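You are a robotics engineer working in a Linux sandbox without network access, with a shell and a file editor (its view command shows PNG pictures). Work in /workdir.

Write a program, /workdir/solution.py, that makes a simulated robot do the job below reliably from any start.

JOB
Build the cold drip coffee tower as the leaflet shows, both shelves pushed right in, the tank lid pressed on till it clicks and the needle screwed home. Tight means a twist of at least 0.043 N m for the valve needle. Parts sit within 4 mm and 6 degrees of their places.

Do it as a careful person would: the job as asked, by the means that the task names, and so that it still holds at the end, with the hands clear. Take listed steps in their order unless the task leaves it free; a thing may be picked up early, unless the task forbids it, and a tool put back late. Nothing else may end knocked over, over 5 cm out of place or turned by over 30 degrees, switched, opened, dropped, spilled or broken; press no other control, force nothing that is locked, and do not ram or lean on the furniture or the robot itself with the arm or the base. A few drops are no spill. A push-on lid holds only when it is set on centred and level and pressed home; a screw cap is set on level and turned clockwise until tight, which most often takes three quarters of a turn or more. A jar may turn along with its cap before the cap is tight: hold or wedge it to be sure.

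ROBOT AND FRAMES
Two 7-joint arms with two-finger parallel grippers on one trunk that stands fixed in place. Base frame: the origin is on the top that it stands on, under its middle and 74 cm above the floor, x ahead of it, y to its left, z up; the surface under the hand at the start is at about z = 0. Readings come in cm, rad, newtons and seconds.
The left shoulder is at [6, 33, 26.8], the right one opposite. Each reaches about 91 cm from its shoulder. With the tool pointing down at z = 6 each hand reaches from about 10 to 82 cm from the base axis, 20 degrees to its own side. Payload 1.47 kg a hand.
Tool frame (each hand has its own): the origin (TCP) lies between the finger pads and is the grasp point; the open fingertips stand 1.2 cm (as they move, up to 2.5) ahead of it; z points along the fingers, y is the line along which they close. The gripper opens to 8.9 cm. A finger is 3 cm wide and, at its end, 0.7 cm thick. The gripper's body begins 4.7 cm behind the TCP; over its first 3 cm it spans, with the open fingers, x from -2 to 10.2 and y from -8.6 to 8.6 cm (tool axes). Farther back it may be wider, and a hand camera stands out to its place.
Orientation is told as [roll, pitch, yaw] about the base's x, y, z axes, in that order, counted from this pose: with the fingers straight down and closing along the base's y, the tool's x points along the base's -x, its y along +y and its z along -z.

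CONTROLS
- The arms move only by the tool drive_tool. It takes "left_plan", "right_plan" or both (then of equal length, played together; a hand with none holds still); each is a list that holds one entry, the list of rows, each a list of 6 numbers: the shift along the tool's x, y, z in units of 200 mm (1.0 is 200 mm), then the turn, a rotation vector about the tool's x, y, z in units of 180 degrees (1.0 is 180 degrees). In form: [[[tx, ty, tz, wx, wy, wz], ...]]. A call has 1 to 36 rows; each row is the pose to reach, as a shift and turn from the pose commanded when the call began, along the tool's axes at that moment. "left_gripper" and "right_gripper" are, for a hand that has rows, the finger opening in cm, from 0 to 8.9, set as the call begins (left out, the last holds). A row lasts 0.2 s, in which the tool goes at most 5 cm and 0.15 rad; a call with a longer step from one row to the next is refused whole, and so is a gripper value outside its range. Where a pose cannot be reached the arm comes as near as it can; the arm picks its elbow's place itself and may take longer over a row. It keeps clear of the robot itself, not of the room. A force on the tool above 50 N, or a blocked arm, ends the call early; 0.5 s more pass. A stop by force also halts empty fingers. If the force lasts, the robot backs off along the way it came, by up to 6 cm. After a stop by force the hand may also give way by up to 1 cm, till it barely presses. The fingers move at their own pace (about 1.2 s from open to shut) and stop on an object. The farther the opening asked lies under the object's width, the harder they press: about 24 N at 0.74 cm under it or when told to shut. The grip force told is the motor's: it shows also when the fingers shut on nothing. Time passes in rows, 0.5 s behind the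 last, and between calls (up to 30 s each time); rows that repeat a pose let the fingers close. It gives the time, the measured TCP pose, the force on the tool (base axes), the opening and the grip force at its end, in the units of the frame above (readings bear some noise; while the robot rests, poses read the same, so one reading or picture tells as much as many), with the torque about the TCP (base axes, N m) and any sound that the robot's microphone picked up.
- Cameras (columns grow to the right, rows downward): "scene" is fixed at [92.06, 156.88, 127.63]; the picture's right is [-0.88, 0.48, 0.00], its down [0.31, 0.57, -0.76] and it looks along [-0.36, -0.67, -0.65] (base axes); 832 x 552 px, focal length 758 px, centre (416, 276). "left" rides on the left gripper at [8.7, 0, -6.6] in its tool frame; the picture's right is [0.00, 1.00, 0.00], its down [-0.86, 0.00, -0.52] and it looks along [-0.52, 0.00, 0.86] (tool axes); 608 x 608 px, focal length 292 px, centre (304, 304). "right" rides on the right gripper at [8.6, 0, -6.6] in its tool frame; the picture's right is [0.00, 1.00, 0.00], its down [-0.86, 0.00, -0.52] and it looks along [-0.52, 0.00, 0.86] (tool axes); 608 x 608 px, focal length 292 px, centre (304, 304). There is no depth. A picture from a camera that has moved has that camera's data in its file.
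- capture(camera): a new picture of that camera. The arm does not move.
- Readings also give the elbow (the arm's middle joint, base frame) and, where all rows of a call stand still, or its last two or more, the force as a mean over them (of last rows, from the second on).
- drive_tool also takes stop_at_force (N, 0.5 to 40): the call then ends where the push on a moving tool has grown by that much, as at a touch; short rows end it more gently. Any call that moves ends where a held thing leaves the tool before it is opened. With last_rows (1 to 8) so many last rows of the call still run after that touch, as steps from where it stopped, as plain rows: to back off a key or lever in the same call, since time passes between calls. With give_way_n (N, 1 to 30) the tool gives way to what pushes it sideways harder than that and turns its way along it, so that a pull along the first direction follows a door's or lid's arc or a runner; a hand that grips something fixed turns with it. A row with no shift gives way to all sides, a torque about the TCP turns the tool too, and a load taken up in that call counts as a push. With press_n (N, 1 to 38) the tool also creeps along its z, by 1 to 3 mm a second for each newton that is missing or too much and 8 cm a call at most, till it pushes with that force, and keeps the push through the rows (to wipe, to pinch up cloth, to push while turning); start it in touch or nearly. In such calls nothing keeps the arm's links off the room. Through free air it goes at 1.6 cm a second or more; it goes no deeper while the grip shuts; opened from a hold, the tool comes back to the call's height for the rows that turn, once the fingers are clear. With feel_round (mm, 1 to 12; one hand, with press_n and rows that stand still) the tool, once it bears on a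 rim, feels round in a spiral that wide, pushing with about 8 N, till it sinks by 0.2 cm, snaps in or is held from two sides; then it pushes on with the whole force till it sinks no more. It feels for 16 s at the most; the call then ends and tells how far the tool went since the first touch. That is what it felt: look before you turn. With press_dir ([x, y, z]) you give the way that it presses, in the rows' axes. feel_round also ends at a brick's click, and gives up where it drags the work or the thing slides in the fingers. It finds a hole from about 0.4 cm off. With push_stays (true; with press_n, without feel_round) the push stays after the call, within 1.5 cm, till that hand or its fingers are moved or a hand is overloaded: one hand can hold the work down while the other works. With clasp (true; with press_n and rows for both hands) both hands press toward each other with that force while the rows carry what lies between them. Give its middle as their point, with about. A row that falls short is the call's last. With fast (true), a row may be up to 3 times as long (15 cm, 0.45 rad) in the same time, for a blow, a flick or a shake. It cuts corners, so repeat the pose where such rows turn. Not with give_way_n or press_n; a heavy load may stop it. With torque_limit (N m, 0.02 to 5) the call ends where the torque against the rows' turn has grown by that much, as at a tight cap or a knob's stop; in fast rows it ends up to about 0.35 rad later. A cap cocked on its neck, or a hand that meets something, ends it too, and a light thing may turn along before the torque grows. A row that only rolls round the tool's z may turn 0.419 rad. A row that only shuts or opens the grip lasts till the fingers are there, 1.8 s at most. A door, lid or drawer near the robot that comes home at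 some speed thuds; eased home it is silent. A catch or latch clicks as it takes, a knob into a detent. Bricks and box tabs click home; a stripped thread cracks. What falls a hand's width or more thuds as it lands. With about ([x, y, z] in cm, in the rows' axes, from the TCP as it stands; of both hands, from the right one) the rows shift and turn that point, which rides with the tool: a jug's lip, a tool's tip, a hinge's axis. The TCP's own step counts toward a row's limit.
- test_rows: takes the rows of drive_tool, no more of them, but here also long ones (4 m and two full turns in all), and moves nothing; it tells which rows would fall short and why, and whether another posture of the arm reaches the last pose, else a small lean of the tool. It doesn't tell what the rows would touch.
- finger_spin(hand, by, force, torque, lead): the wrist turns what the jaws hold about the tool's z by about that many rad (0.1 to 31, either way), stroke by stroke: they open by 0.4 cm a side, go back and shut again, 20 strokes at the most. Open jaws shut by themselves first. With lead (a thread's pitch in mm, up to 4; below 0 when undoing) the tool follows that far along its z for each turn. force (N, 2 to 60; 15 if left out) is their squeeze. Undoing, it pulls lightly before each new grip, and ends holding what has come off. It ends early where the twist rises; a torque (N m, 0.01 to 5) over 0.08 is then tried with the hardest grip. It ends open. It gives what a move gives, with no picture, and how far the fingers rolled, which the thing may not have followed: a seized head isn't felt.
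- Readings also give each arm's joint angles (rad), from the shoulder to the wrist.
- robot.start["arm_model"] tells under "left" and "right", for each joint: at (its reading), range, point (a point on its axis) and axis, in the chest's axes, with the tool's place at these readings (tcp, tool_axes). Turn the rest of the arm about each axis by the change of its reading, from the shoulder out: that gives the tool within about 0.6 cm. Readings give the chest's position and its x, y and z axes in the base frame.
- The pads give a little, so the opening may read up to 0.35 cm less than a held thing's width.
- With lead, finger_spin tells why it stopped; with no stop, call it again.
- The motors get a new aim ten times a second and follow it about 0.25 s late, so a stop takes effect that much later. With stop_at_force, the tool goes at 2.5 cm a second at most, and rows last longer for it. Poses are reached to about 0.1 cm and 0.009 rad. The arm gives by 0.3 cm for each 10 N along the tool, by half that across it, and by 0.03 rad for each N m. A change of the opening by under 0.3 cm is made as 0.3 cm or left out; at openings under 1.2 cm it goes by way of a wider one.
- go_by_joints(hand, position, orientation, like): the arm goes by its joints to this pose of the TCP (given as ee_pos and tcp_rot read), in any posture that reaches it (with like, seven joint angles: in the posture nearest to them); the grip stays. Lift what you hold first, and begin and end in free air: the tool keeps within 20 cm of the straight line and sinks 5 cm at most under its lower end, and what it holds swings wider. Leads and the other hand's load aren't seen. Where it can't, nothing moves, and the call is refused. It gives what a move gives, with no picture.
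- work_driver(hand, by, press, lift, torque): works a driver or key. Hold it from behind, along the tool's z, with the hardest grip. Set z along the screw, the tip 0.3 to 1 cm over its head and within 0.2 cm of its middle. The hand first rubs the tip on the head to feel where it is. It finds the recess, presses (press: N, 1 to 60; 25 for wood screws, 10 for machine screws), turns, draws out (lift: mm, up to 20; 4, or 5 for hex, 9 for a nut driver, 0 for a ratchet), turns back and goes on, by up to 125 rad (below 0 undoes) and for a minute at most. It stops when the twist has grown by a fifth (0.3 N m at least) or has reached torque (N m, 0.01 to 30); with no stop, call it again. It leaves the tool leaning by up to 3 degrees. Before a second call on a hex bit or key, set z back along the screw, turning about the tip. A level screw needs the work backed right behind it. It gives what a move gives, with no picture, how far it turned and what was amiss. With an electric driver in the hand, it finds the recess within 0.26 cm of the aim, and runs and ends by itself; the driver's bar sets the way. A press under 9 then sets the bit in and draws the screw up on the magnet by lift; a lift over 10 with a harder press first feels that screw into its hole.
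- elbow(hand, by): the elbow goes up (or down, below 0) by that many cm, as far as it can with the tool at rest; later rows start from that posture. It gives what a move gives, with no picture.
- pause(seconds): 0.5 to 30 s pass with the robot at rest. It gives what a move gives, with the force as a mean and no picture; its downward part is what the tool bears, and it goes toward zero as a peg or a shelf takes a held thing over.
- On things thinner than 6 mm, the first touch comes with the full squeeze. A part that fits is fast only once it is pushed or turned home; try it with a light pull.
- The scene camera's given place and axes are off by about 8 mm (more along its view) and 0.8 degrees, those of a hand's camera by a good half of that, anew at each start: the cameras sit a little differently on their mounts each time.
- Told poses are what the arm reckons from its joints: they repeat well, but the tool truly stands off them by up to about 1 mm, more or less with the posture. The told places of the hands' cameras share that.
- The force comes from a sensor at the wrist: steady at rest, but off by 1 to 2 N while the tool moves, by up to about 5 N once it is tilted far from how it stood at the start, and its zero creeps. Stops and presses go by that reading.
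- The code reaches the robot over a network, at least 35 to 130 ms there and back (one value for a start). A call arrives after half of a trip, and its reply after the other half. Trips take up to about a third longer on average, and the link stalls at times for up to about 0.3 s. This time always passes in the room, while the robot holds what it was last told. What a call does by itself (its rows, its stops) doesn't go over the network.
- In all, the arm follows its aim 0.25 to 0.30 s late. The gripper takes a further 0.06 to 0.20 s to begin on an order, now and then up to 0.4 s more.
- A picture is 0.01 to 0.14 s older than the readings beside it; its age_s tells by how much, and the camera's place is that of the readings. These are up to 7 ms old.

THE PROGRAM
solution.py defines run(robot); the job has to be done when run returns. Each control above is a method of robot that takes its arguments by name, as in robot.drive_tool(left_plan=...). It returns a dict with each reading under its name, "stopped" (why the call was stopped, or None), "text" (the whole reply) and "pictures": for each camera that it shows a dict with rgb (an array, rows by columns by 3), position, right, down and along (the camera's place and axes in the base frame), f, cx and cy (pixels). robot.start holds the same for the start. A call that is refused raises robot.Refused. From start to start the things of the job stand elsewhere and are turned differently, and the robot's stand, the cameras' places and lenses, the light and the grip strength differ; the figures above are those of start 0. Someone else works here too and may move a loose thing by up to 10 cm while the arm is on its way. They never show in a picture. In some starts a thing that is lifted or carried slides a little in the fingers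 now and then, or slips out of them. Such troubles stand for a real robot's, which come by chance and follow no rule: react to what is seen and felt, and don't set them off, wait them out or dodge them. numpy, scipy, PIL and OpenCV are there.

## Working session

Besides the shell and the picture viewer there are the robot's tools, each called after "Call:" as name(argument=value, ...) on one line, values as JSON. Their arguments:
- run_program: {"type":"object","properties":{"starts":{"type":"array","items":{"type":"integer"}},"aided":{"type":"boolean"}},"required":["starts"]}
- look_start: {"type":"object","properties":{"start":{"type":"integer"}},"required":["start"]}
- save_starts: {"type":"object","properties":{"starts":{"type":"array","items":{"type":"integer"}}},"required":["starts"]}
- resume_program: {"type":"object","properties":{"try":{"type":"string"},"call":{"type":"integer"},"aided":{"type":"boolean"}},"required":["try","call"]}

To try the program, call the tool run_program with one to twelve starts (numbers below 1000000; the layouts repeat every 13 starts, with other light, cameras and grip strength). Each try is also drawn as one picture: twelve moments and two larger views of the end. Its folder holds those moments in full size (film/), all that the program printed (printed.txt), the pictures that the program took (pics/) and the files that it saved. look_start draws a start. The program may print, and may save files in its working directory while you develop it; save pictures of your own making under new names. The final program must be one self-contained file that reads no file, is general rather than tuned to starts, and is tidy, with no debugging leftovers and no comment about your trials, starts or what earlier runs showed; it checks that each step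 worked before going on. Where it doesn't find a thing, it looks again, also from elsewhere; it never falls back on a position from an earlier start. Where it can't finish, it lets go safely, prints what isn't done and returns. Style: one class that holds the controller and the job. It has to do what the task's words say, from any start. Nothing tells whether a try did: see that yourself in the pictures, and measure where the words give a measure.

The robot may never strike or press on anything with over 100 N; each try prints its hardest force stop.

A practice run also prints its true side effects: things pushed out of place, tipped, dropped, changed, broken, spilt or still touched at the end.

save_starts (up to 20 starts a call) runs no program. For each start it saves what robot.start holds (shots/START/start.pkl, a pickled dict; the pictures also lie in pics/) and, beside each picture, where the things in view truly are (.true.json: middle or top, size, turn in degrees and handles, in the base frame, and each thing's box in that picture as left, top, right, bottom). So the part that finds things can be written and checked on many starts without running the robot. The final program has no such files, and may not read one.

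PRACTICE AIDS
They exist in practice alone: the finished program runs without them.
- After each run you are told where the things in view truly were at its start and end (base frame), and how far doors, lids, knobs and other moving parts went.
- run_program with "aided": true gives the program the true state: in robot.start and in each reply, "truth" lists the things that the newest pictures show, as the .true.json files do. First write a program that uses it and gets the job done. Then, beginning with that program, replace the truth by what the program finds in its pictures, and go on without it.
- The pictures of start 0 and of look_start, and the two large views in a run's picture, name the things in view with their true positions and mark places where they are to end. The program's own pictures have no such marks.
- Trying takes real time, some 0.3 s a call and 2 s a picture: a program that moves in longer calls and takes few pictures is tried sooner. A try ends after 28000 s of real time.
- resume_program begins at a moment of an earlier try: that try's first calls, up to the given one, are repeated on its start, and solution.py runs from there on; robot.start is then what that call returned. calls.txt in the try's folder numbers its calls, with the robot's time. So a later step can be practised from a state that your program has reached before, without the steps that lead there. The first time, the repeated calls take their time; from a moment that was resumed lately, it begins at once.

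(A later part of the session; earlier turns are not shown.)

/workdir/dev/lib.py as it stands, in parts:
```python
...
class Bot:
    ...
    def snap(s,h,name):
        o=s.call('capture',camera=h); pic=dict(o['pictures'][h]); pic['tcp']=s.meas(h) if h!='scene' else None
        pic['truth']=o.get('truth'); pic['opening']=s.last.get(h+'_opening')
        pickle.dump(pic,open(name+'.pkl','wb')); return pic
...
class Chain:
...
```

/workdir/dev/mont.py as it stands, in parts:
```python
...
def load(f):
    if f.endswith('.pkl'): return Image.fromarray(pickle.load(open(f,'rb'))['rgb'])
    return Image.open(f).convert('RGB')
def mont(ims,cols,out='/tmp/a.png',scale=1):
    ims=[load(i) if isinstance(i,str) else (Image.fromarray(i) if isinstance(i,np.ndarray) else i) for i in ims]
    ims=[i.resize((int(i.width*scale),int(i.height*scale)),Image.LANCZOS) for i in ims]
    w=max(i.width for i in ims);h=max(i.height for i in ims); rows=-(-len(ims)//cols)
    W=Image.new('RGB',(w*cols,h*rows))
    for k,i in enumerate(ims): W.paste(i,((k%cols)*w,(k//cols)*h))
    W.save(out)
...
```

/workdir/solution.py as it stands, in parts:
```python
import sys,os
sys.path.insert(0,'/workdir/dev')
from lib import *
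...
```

Call:
run_program(starts=[10], aided=true)

```text
start 10: the program ran to its end; ended at 109 s after 86 calls; force stops 0; side effects: none; picture: runs/008_start10/film.png
truly, at the start (base frame, cm): slate base middle [30.2, 25.6, 1.3], turned 163.0 degrees; slotted upright middle [20.9, -2.8, 12.8], turned 71.0 degrees; slotted shelf middle [54.2, 7.5, 0.5], turned 108.0 degrees; slotted upright middle [22.7, 2.4, 12.8], turned 71.0 degrees; slotted shelf middle [39.8, -11.2, 0.5], turned -159.0 degrees; coffee carafe middle [36.0, 41.5, 3.6], turned 146.0 degrees; funnel ring middle [40.8, 6.1, 0.9], turned 56.0 degrees; rubber collar middle [56.2, 24.7, 0.9], turned -144.0 degrees; brew glass middle [25.3, 56.2, 3.1], turned 130.0 degrees; coffee basket middle [49.8, 39.8, 2.0], turned -130.0 degrees; shower plate middle [27.0, 66.9, 1.2], turned 50.0 degrees; drip nozzle middle [41.1, 52.1, 1.2], turned 157.0 degrees; water tank middle [36.3, 64.3, 3.6], turned 109.0 degrees; tank lid middle [53.2, 55.4, 0.8], turned 116.0 degrees; valve needle middle [44.1, 24.5, 0.8], turned -35.0 degrees; parts block middle [22.7, 2.4, 2.3], turned 71.0 degrees
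truly, at the end (base frame, cm): slate base middle [30.2, 25.6, 1.3], turned 163.0 degrees; slotted upright middle [20.9, -2.8, 12.8], turned 71.0 degrees; slotted shelf middle [54.2, 7.5, 0.5], turned 108.0 degrees; slotted upright middle [32.9, 13.5, 0.6], turned 83.0 degrees; slotted shelf middle [39.8, -11.2, 0.5], turned -159.0 degrees; coffee carafe middle [31.5, 25.0, 5.0], turned 131.0 degrees; funnel ring middle [19.8, 28.4, 2.2], turned 43.0 degrees; rubber collar middle [56.2, 24.7, 0.9], turned -144.0 degrees; brew glass middle [25.3, 56.2, 3.1], turned 130.0 degrees; coffee basket middle [49.8, 39.8, 2.0], turned -130.0 degrees; shower plate middle [27.0, 66.9, 1.2], turned 50.0 degrees; drip nozzle middle [41.1, 52.1, 1.2], turned 157.0 degrees; water tank middle [36.3, 64.3, 3.6], turned 109.0 degrees; tank lid middle [53.2, 55.4, 0.8], turned 116.0 degrees; valve needle middle [46.7, 23.8, 0.8], turned 136.0 degrees; parts block middle [22.7, 2.4, 2.3], turned 71.0 degrees
on the tool changed by as much as was asked; the commanded pose now li
1 0.2
  down [25.17 26.93 23.5 ] p[25.14, 26.97, 26.4] r[-0.075, -0.014, -1.867] F[0.3, 0.3, 0.5] T[-0.01, -0.09, 0.01] w1.19 the left upper arm leant on something, up to 34 N / hardest press of base, trunk or arm so far: 57 N / stops so far: 4 / stopped in row 5 (left hand): the force on the tool changed by as much as was asked; the commanded pose now li
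0 0
  down [25.23 27.12 23.5 ] p[25.29, 27.13, 26.39] r[-0.075, -0.011, -1.868] F[-0.1, 0.0, 0.0] T[0.02, 0.08, 0.01] w1.19 the left upper arm leant on something, up to 24 N / hardest press of base, trunk or arm so far: 57 N / stops so far: 4 / stopped in row 5 (left hand): the force on the tool changed by as much as was asked; the commanded pose now li
  down [25.23 27.12 23.5 ] p[25.35, 27.07, 26.19] r[-0.07, -0.014, -1.868] F[0.4, 0.0, -0.3] T[-0.01, 0.02, 0.03] w1.19 the left upper arm leant on something, up to 32 N / hardest press of base, trunk or arm so far: 57 N / stops so far: 4 / stopped in row 4 (left hand): the force on the tool changed by as much as was asked; the commanded pose now li
p[25.19, 27.15, 26.56] r[-0.075, -0.012, -1.869] F[0.0, 0.1, -1.3] T[0.0, -0.01, 0.01] w1.19 the left upper arm leant on something, up to 37 N / hardest press of base, trunk or arm so far: 57 N / stops so far: 4
upright [20.9, -2.8, 12.8] y71.0 t0 | upright [34.4, 18.1, 5.6] y-104.0 t89 | base [30.2, 25.6, 1.3] y163.0 t0
grip p[33.73, 15.11, 24.49] r[0.002, 0.0, 2.812] F[-0.1, 0.0, -0.2] T[0.01, -0.01, 0.01] w0.0 hardest press of base, trunk or arm so far: 57 N / stops so far: 4
up p[33.69, 15.08, 27.99] r[0.002, 0.0, 2.812] F[0.0, 0.1, -0.3] T[-0.01, 0.02, 0.0] w0.0 hardest press of base, trunk or arm so far: 57 N / stops so far: 4
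upright [20.9, -2.8, 12.8] y71.0 t0 | upright [32.9, 13.5, 0.6] y83.0 t90
0 0
  down [35.17 24.08 23.5 ] p[35.19, 24.06, 23.48] r[-0.004, -0.002, -1.871] F[-0.2, -0.1, -0.1] T[0.03, -0.02, 0.01] w0.0 hardest press of base, trunk or arm so far: 57 N / stops so far: 4
  down [35.17 24.08 23.5 ] p[35.2, 24.06, 23.49] r[-0.002, -0.002, -1.871] F[-0.3, -0.1, -0.3] T[0.02, -0.03, 0.02] w0.0 hardest press of base, trunk or arm so far: 57 N / stops so far: 4
p[35.14, 24.09, 23.9] r[-0.002, -0.002, -1.871] F[0.2, -0.1, 0.2] T[0.05, 0.02, 0.01] w0.0 hardest press of base, trunk or arm so far: 57 N / stops so far: 4
upright [20.9, -2.8, 12.8] y71.0 t0 | upright [32.9, 13.5, 0.6] y83.0 t90 | base [30.2, 25.6, 1.3] y163.0 t0
```

```bash
cd /workdir/runs/008_start10; head -c 5200 printed.txt | sed 's/stopped in row [0-9]* (left hand): the force on the tool changed by as much as was asked; the commanded pose now li/STOP/'
```

```text
carafe 0.4
  down [29.8 25.6  6.7] p[29.86, 25.58, 9.73] r[0.002, -0.003, -3.142] F[0.2, 0.4, -0.4] T[-0.03, 0.04, -0.01] w5.68 STOP
carafe 0.3
  down [29.9 25.6  6.7] p[29.81, 25.63, 9.7] r[0.002, -0.002, -3.142] F[0.2, -0.1, -0.7] T[-0.05, 0.01, 0.0] w5.68 STOP
carafe 0.2
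  down [30.  25.6  6.7] p[30.06, 25.6, 9.62] r[0.002, -0.003, -3.142] F[0.4, 0.2, 0.0] T[0.0, 0.01, 0.0] w5.68 STOP
carafe 0.1
  down [30.1 25.6  6.7] p[30.03, 25.56, 9.61] r[0.002, -0.003, 3.142] F[0.0, 0.3, 0.3] T[-0.04, 0.08, -0.01] w5.68 STOP
carafe 0
  down [30.2 25.6  6.7] p[30.31, 25.63, 9.52] r[0.003, 0.0, 3.142] F[1.1, -0.8, -0.1] T[0.0, -0.06, -0.02] w5.68 STOP
carafe [31.2, 25.5, 5.3] y144.0 t28 | base [30.2, 25.6, 1.3] y163.0 t0
ring 0.4
  down [29.8 25.6  8. ] p[29.81, 25.59, 12.18] r[-0.002, 0.002, 3.14] F[0.0, 0.3, 0.5] T[0.05, -0.04, 0.01] w5.68 STOP
ring 0.3
  down [29.9 25.6  8. ] p[29.99, 25.56, 12.19] r[0.0, 0.0, 3.14] F[-0.1, -0.1, -0.8] T[0.01, -0.01, 0.0] w5.68 STOP
ring 0.2
  down [30.  25.6  8. ] p[29.88, 25.64, 12.18] r[0.0, 0.0, 3.14] F[-0.2, -0.4, 0.3] T[0.03, -0.03, -0.01] w5.68 STOP
ring 0.1
  down [30.1 25.6  8. ] p[30.23, 25.58, 12.2] r[0.0, 0.0, 3.14] F[-0.1, -0.2, -0.5] T[0.04, -0.01, 0.0] w5.68 STOP
ring 0
  down [30.2 25.6  8. ] p[30.15, 25.57, 12.17] r[0.002, 0.005, 3.14] F[-0.6, -0.3, 0.6] T[0.03, -0.02, -0.01] w5.68 STOP
ring [20.3, 28.3, 2.3] y44.0 t144 | base [30.2, 25.6, 1.3] y163.0 t0
grip p[22.67, 2.37, 24.44] r[-0.002, 0.0, 2.81] F[-0.3, 0.1, -0.3] T[-0.01, -0.03, -0.01] w1.19 
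up p[22.72, 2.38, 28.01] r[-0.002, -0.002, 2.81] F[-0.1, -0.1, -1.4] T[0.02, 0.01, 0.01] w1.19 
upright [20.9, -2.8, 12.8] y71.0 t0 | upright [26.2, 27.1, 21.1] y163.0 t1
0 0.3
  down [24.94 27.21 23.5 ] p[25.54, 27.14, 28.2] r[-0.049, -0.009, -1.871] F[0.1, 0.2, -1.3] T[-0.02, 0.01, 0.0] w1.19 the left upper arm leant on something, up to 57 N / hardest press of base, trunk or arm so far: 57 N / stops so far: 3 / stopped in row 5 (left hand): the arm was blocked (upper arm on something outside); the commanded pose is now 
0 0.2
  down [25.04 27.18 23.5 ] p[25.19, 27.13, 26.47] r[-0.072, -0.014, -1.871] F[0.1, -0.3, 1.8] T[-0.07, -0.09, -0.01] w1.19 the left upper arm leant on something, up to 30 N / hardest press of base, trunk or arm so far: 57 N / stops so far: 4 / STOP
1 0.3
  down [25.14 26.83 23.5 ] p[25.14, 26.83, 26.43] r[-0.072, -0.016, -1.869] F[0.2, -0.2, 1.1] T[-0.03, 0.03, 0.01] w1.19 the left upper arm leant on something, up to 17 N / hardest press of base, trunk or arm so far: 57 N / stops so far: 4 / STOP
1 0.2
  down [25.17 26.93 23.5 ] p[25.14, 26.97, 26.4] r[-0.075, -0.014, -1.867] F[0.3, 0.3, 0.5] T[-0.01, -0.09, 0.01] w1.19 the left upper arm leant on something, up to 34 N / hardest press of base, trunk or arm so far: 57 N / stops so far: 4 / STOP
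0 0
  down [25.23 27.12 23.5 ] p[25.29, 27.13, 26.39] r[-0.075, -0.011, -1.868] F[-0.1, 0.0, 0.0] T[0.02, 0.08, 0.01] w1.19 the left upper arm leant on something, up to 24 N / hardest press of base, trunk or arm so far: 57 N / stops so far: 4 / STOP
  down [25.23 27.12 23.5 ] p[25.35, 27.07, 26.19] r[-0.07, -0.014, -1.868] F[0.4, 0.0, -0.3] T[-0.01, 0.02, 0.03] w1.19 the left upper arm leant on something, up to 32 N / hardest press of base, trunk or arm so far: 57 N / stops so far: 4 / STOP
p[25.19, 27.15, 26.56] r[-0.075, -0.012, -1.869] F[0.0, 0.1, -1.3] T[0.0, -0.01, 0.01] w1.19 the left upper arm leant on something, up to 37 N / hardest press of base, trunk or arm so far: 57 N / stops so far: 4
upright [20.9, -2.8, 12.8] y71.0 t0 | upright [34.4, 18.1, 5.6] y-104.0 t89 | base [30.2, 25.6, 1
```

View /workdir/runs/008_start10/film.png

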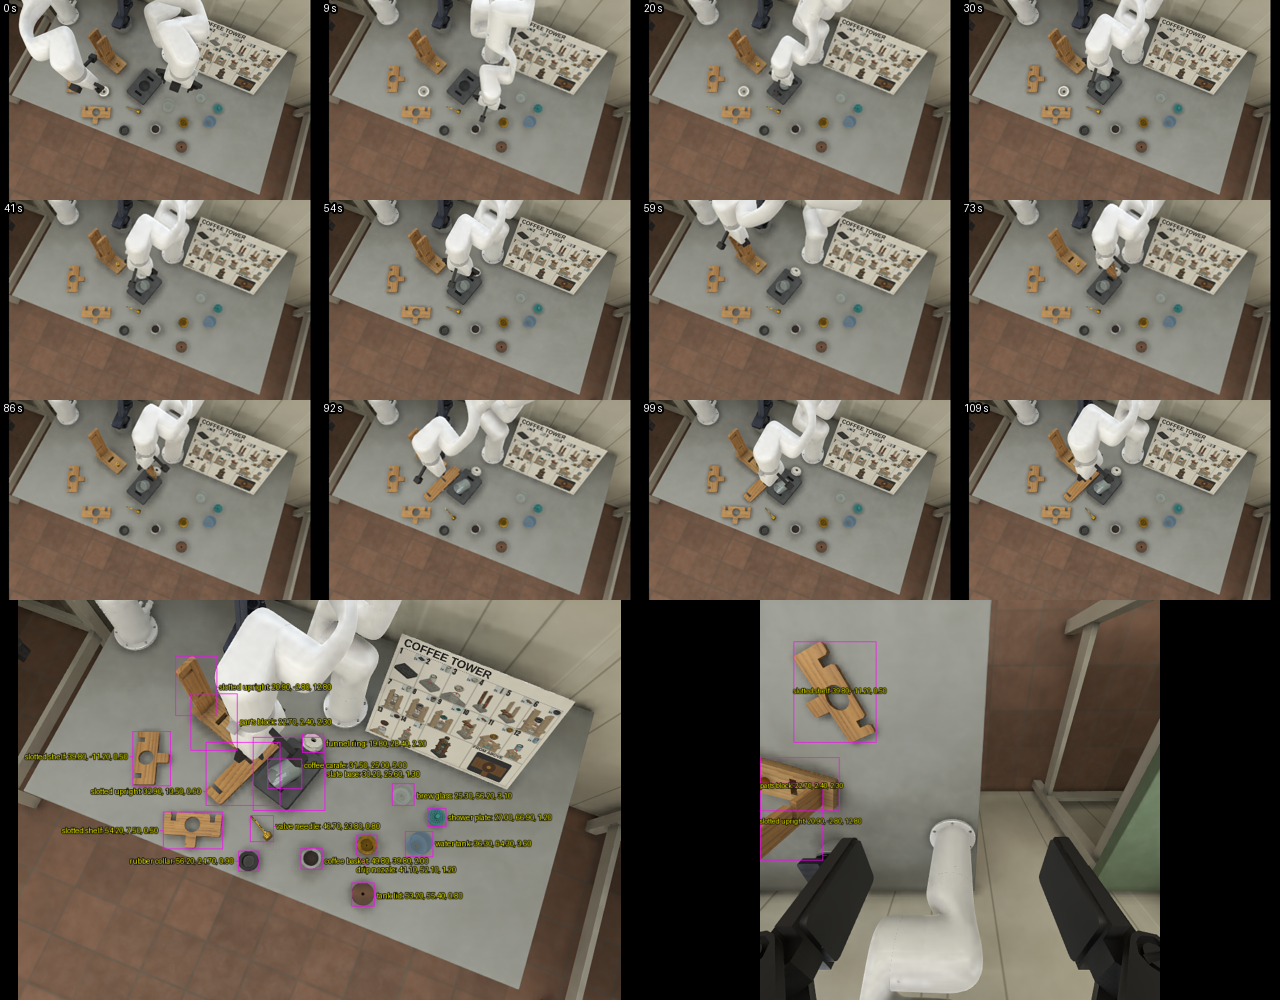

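```bash
cd /workdir; cat > dev/ortho.py <<'E'
import numpy as np,cv2,pickle
def cam(p): return np.array(p['position'],float),np.c_[p['right'],p['down'],p['along']]
def proj(p,X):
    t,R=cam(p); c=(np.asarray(X,float)-t)@R
    return c[...,:2]/c[...,2:]*p['f']+[p['cx']-.5,p['cy']-.5]
def back(p,uv,z=0):
    t,R=cam(p); d=R@np.array([(uv[0]-p['cx'])/p['f'],(uv[1]-p['cy'])/p['f'],1]); return t+d*(z-t[2])/d[2]
def ortho(p,o,ex,ey,n,m):
    i,j=np.meshgrid(np.arange(n),np.arange(m)); X=np.array(o)+i[...,None]*np.array(ex)+j[...,None]*np.array(ey)
    uv=proj(p,X).astype(np.float32); return cv2.remap(p['rgb'],uv[...,0],uv[...,1],cv2.INTER_CUBIC)
def start(i): return pickle.load(open(f'/workdir/shots/{i}/start.pkl','rb'))
E
cat > /tmp/a.py <<'E'
import sys;sys.path.insert(0,'/workdir/dev')
from ortho import *; from mont import *
ims=[]
for i in (13,1,15,16,4,5,45,7,8,9,10,11,12):
    p=start(i)['pictures']['scene']
    im=ortho(p,[-35,-95,0],[0,.5,0],[.5,0,0],400,280).copy()
    for (x,y) in ((6,33),(6,-33),(0,0)): cv2.circle(im,(int((y+95)*2),int((x+35)*2)),3,(255,0,0),-1)
    cv2.circle(im,(256,82),40,(255,255,0),1)
    cv2.putText(im,str(i%13),(5,20),0,.7,(255,255,0),2); ims.append(im)
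p=start(6)['pictures']['scene']; im=p['rgb'].copy()
for z in range(0,121,20):
    for x in (-20,-10,0): cv2.circle(im,tuple(proj(p,[x,0,z]).astype(int)),2,(255,0,0),-1)
ims.append(im[60:340,150:550])
p=start(45)['pictures']['scene']; im=p['rgb'].copy()
for z in range(0,121,10):
    for x in (-20,-10,0): cv2.circle(im,tuple(proj(p,[x,0,z]).astype(int)),2,(255,0,0),-1)
ims.append(cv2.resize(im,(400,265)))
p=start(13)['pictures']['scene']; im=p['rgb'].copy()
for z in range(0,121,10):
    for y in (-10,0,10): cv2.circle(im,tuple(proj(p,[-3,y,z]).astype(int)),2,(255,0,0),-1)
ims.append(cv2.resize(im,(400,265)))
mont(ims,4)
E
python3 /tmp/a.py
```

```text
(no output)
```

View /tmp/a.png

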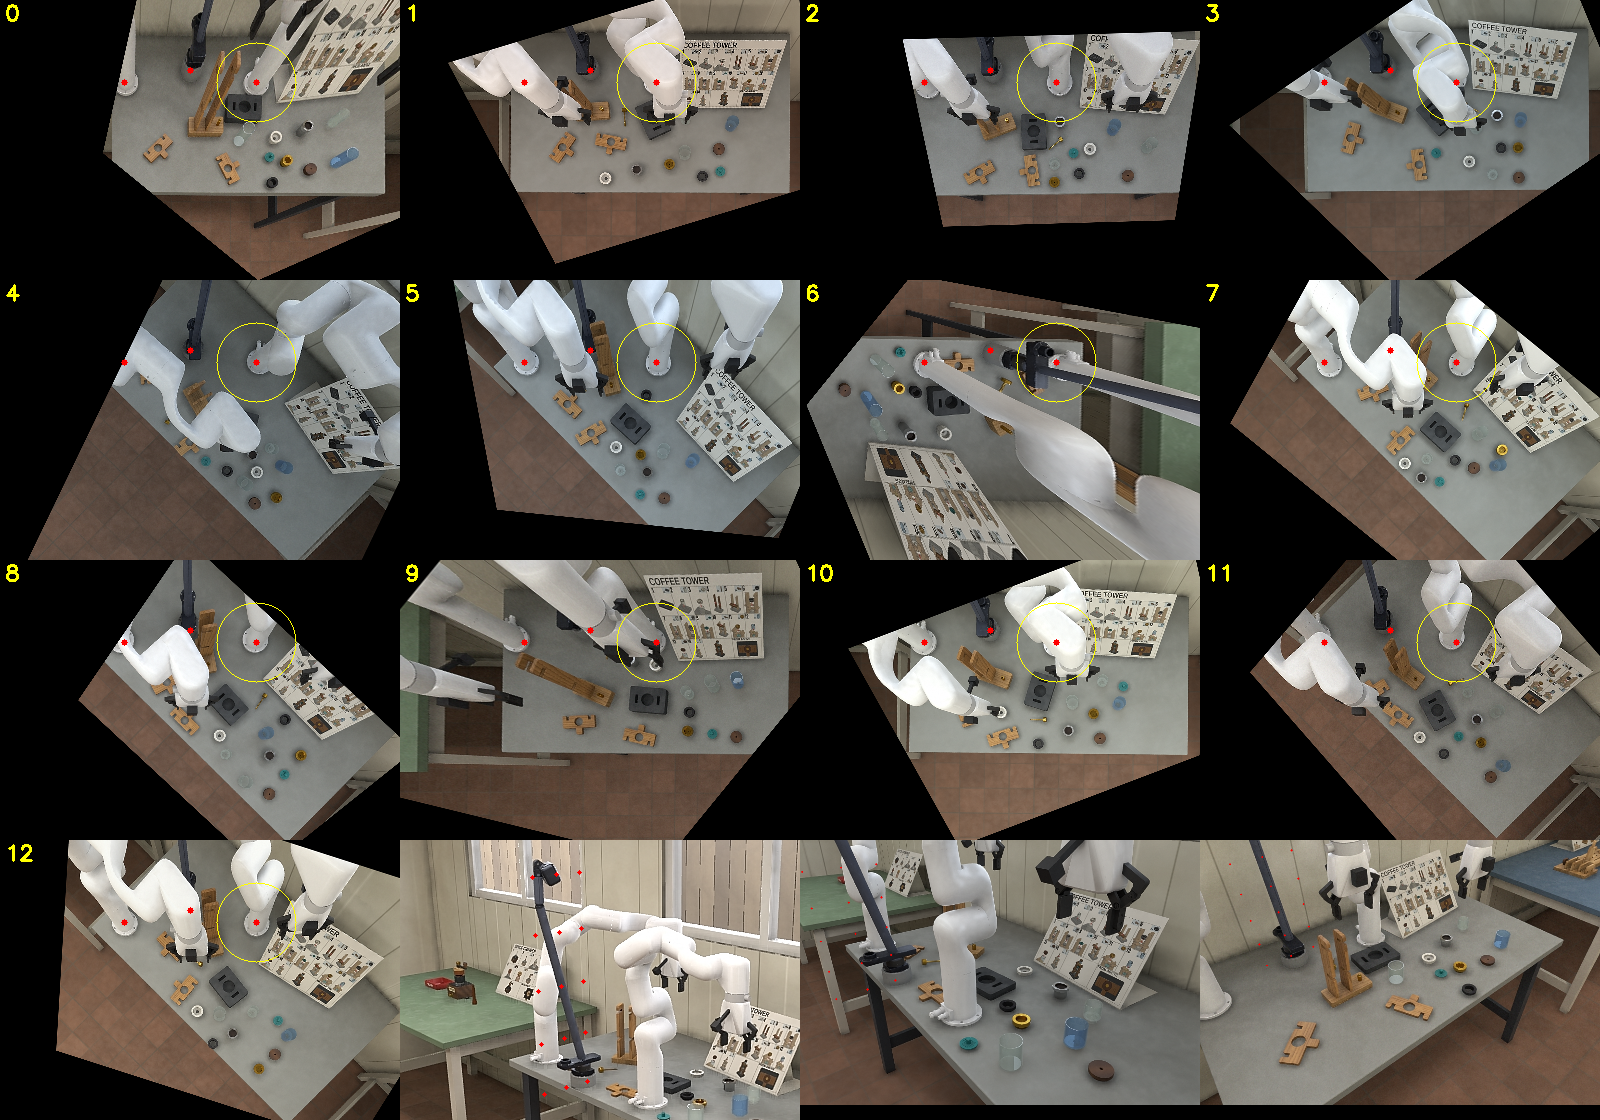

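```bash
cd /workdir; cat > /tmp/a.py <<'E'
import sys;sys.path.insert(0,'/workdir/dev')
from ortho import *; from mont import *; from lib import *
def sph(c,q,h):
    p,R,P,A=c.fk(q); P=P[0];A=A[0]; p=p[0];R=R[0]
    out=[]
    L=lambda a,b,t:P[a]+(P[b]-P[a])*t
    out+=[(P[0]-[0,0,z],5.2) for z in (22,16,10)]
    out+=[(P[0]+A[1]*s,5.4) for s in (-3,4.5)]
    out+=[(L(0,2,.25)+A[1]*3,5.6),(L(0,2,.5),5.2),(L(0,2,.75),5.2)]
    out+=[(P[3]+A[3]*s,5.4) for s in (-4.5,3)]
    s=P[4]-P[3]; e=A[4]*np.sign(s@A[4])
    out+=[(P[4]-e*25-A[3]*2,5.8),(P[4]-e*18,5),(P[4]-e*12+A[5]*2,5),(P[4]-e*6+A[5]*4,5),(P[4]+A[5]*4.5,5),(P[4]-A[5]*1,4.6)]
    out+=[(p+R@[0,0,-23.5],4.8),(p+R@[0,0,-18],4.4),(p+R@[0,0,-13],4.6)]
    return out
ims=[]
for i,box in ((5,(0,0,416,280)),(4,(100,0,660,552)),(12,(0,0,560,300)),(45,(0,0,832,400)),(11,(0,0,500,552)),(6,(250,60,560,340))):
    s=start(i); p=s['pictures']['scene']; im=cv2.resize(p['rgb'],None,fx=2,fy=2)
    for h in('left','right'):
        for c,r in sph(Chain(s,h),s[h+'_joint angles'],h):
            d=(c-p['position'])@p['along']; cv2.circle(im,tuple((proj(p,c)*2).astype(int)),int(2*r*p['f']/d),(255,0,0),1)
    for c,r in [((0,0,3),6),((0,0,9),5),((-9,0,11),3)]+[((-1-19*t,0,12+76*t),2.5) for t in np.linspace(0,1,8)]:
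        d=(np.array(c)-p['position'])@p['along']; cv2.circle(im,tuple((proj(p,c)*2).astype(int)),int(2*r*p['f']/d),(0,255,0),1)
    im=Image.fromarray(im).crop([2*b for b in box]); im.thumbnail((600,520)); ims.append(im)
mont(ims,3)
E
python3 /tmp/a.py
```

```text
(no output)
```

View /tmp/a.png

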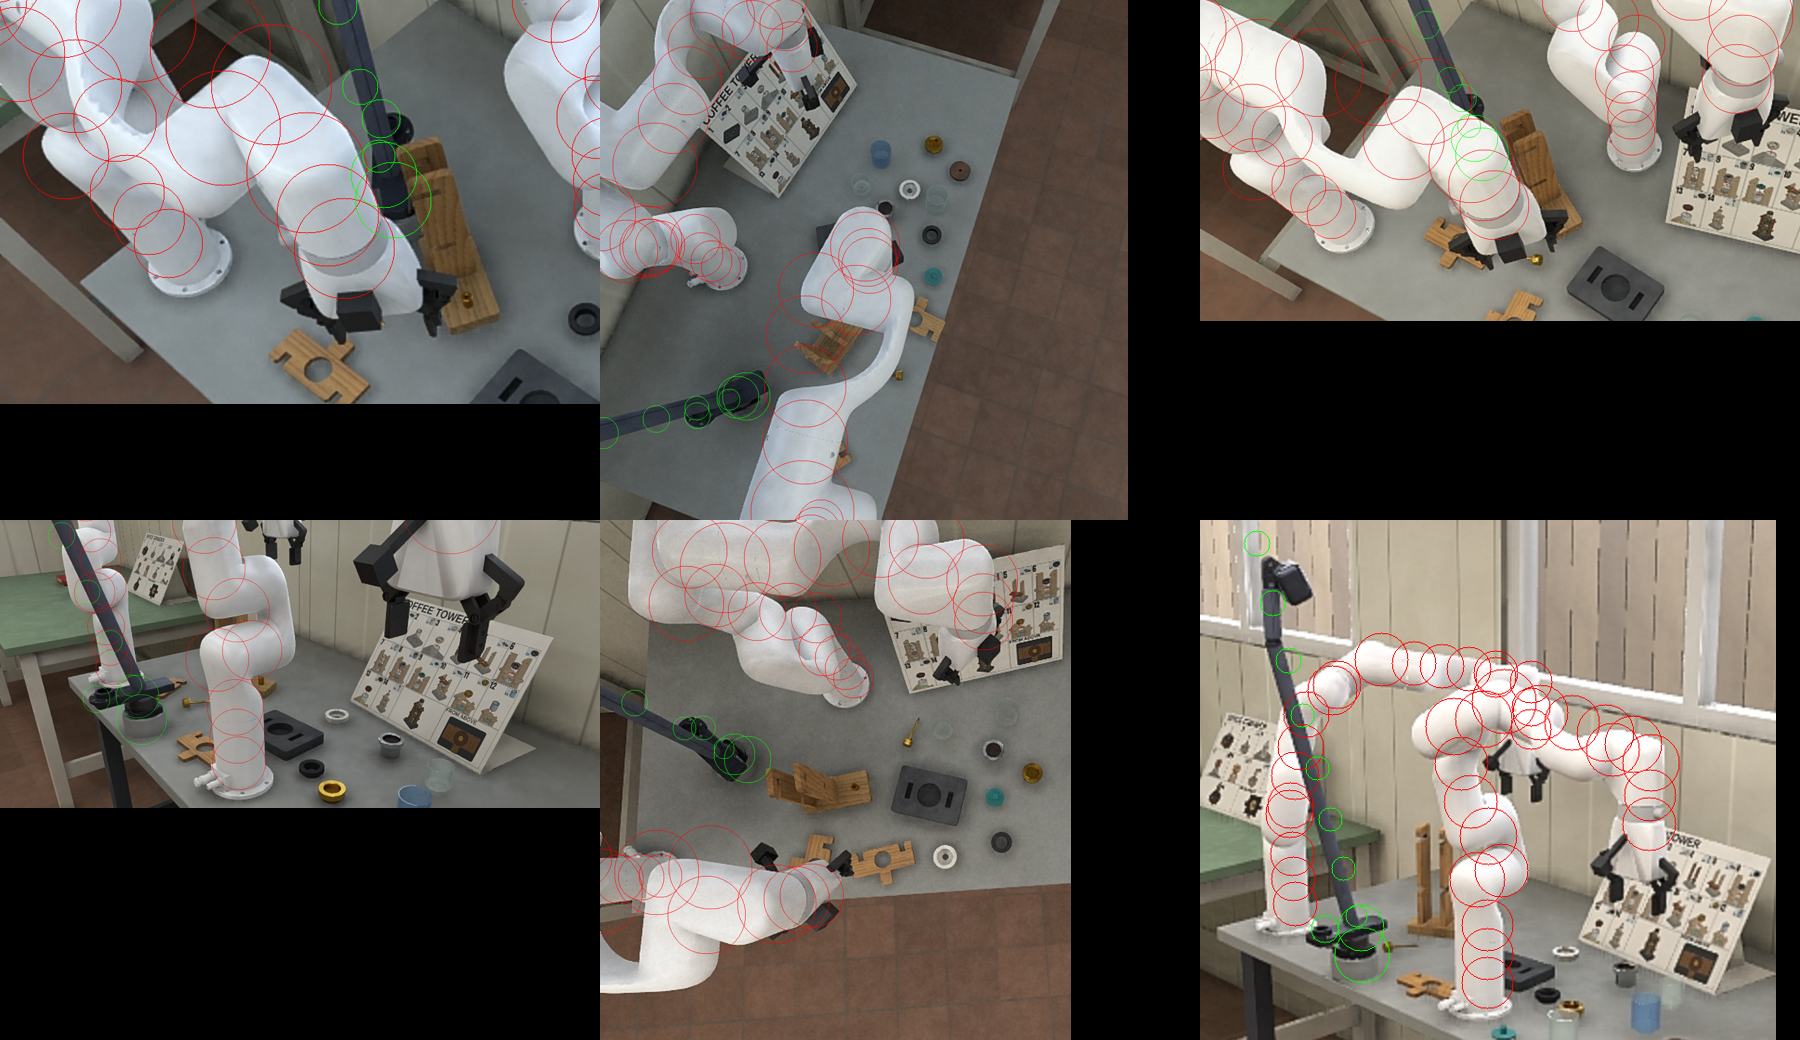

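```bash
cd /workdir; cat > /tmp/a.py <<'E'
import sys;sys.path.insert(0,'/workdir/dev')
from ortho import *; from mont import *; from lib import *
def sph(c,q,h):
    p,R,P,A=c.fk(q); P=P[0];A=A[0]; p=p[0];R=R[0]
    out=[]
    L=lambda a,b,t:P[a]+(P[b]-P[a])*t
    m=c.ax[0,2]
    out+=[(P[0]-[0,0,z],5.2) for z in (22,16,10)]
    out+=[(P[0]+A[1]*s*m,5.4) for s in (0,7.5)]
    out+=[(L(0,2,.27)+A[1]*m*6,5.4),(L(0,2,.5)+A[1]*m*1,5.4),(L(0,2,.75),5.2)]
    out+=[(P[3]+A[3]*s*m,5.4) for s in (-6.5,0)]
    s=P[4]-P[3]; e=A[4]*np.sign(s@A[4])
    out+=[(P[4]-e*28-A[3]*4*m,5.4),(P[4]-e*21,5),(P[4]-e*14,5),(P[4]-e*7-A[5]*4*m,4.5),(P[4]-A[5]*5*m,4.8),(P[4]+A[5]*1*m,4.6)]
    out+=[(p+R@[0,0,-24.5],5),(p+R@[0,0,-18.5],4.4),(p+R@[0,0,-13],4.6)]
    return out
ims=[]
for i in (0,26,19,32,25,16):
    s=start(i); p=s['pictures']['scene']; im=cv2.resize(p['rgb'],None,fx=2,fy=2); U=[]
    for h in('left','right'):
        for c,r in sph(Chain(s,h),s[h+'_joint angles'],h):
            d=(c-p['position'])@p['along']; u=(proj(p,c)*2).astype(int); cv2.circle(im,tuple(u),int(2*r*p['f']/d),(255,0,0) if h=='left' else (0,0,255),1); U.append(u)
    U=np.array(U); lo=np.maximum(U.min(0)-50,0); hi=np.minimum(U.max(0)+50,[1664,1104])
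    im=Image.fromarray(im).crop([*lo,*hi]); im.thumbnail((600,520)); ims.append(im)
mont(ims,3)
E
python3 /tmp/a.py
```

```text
(no output)
```

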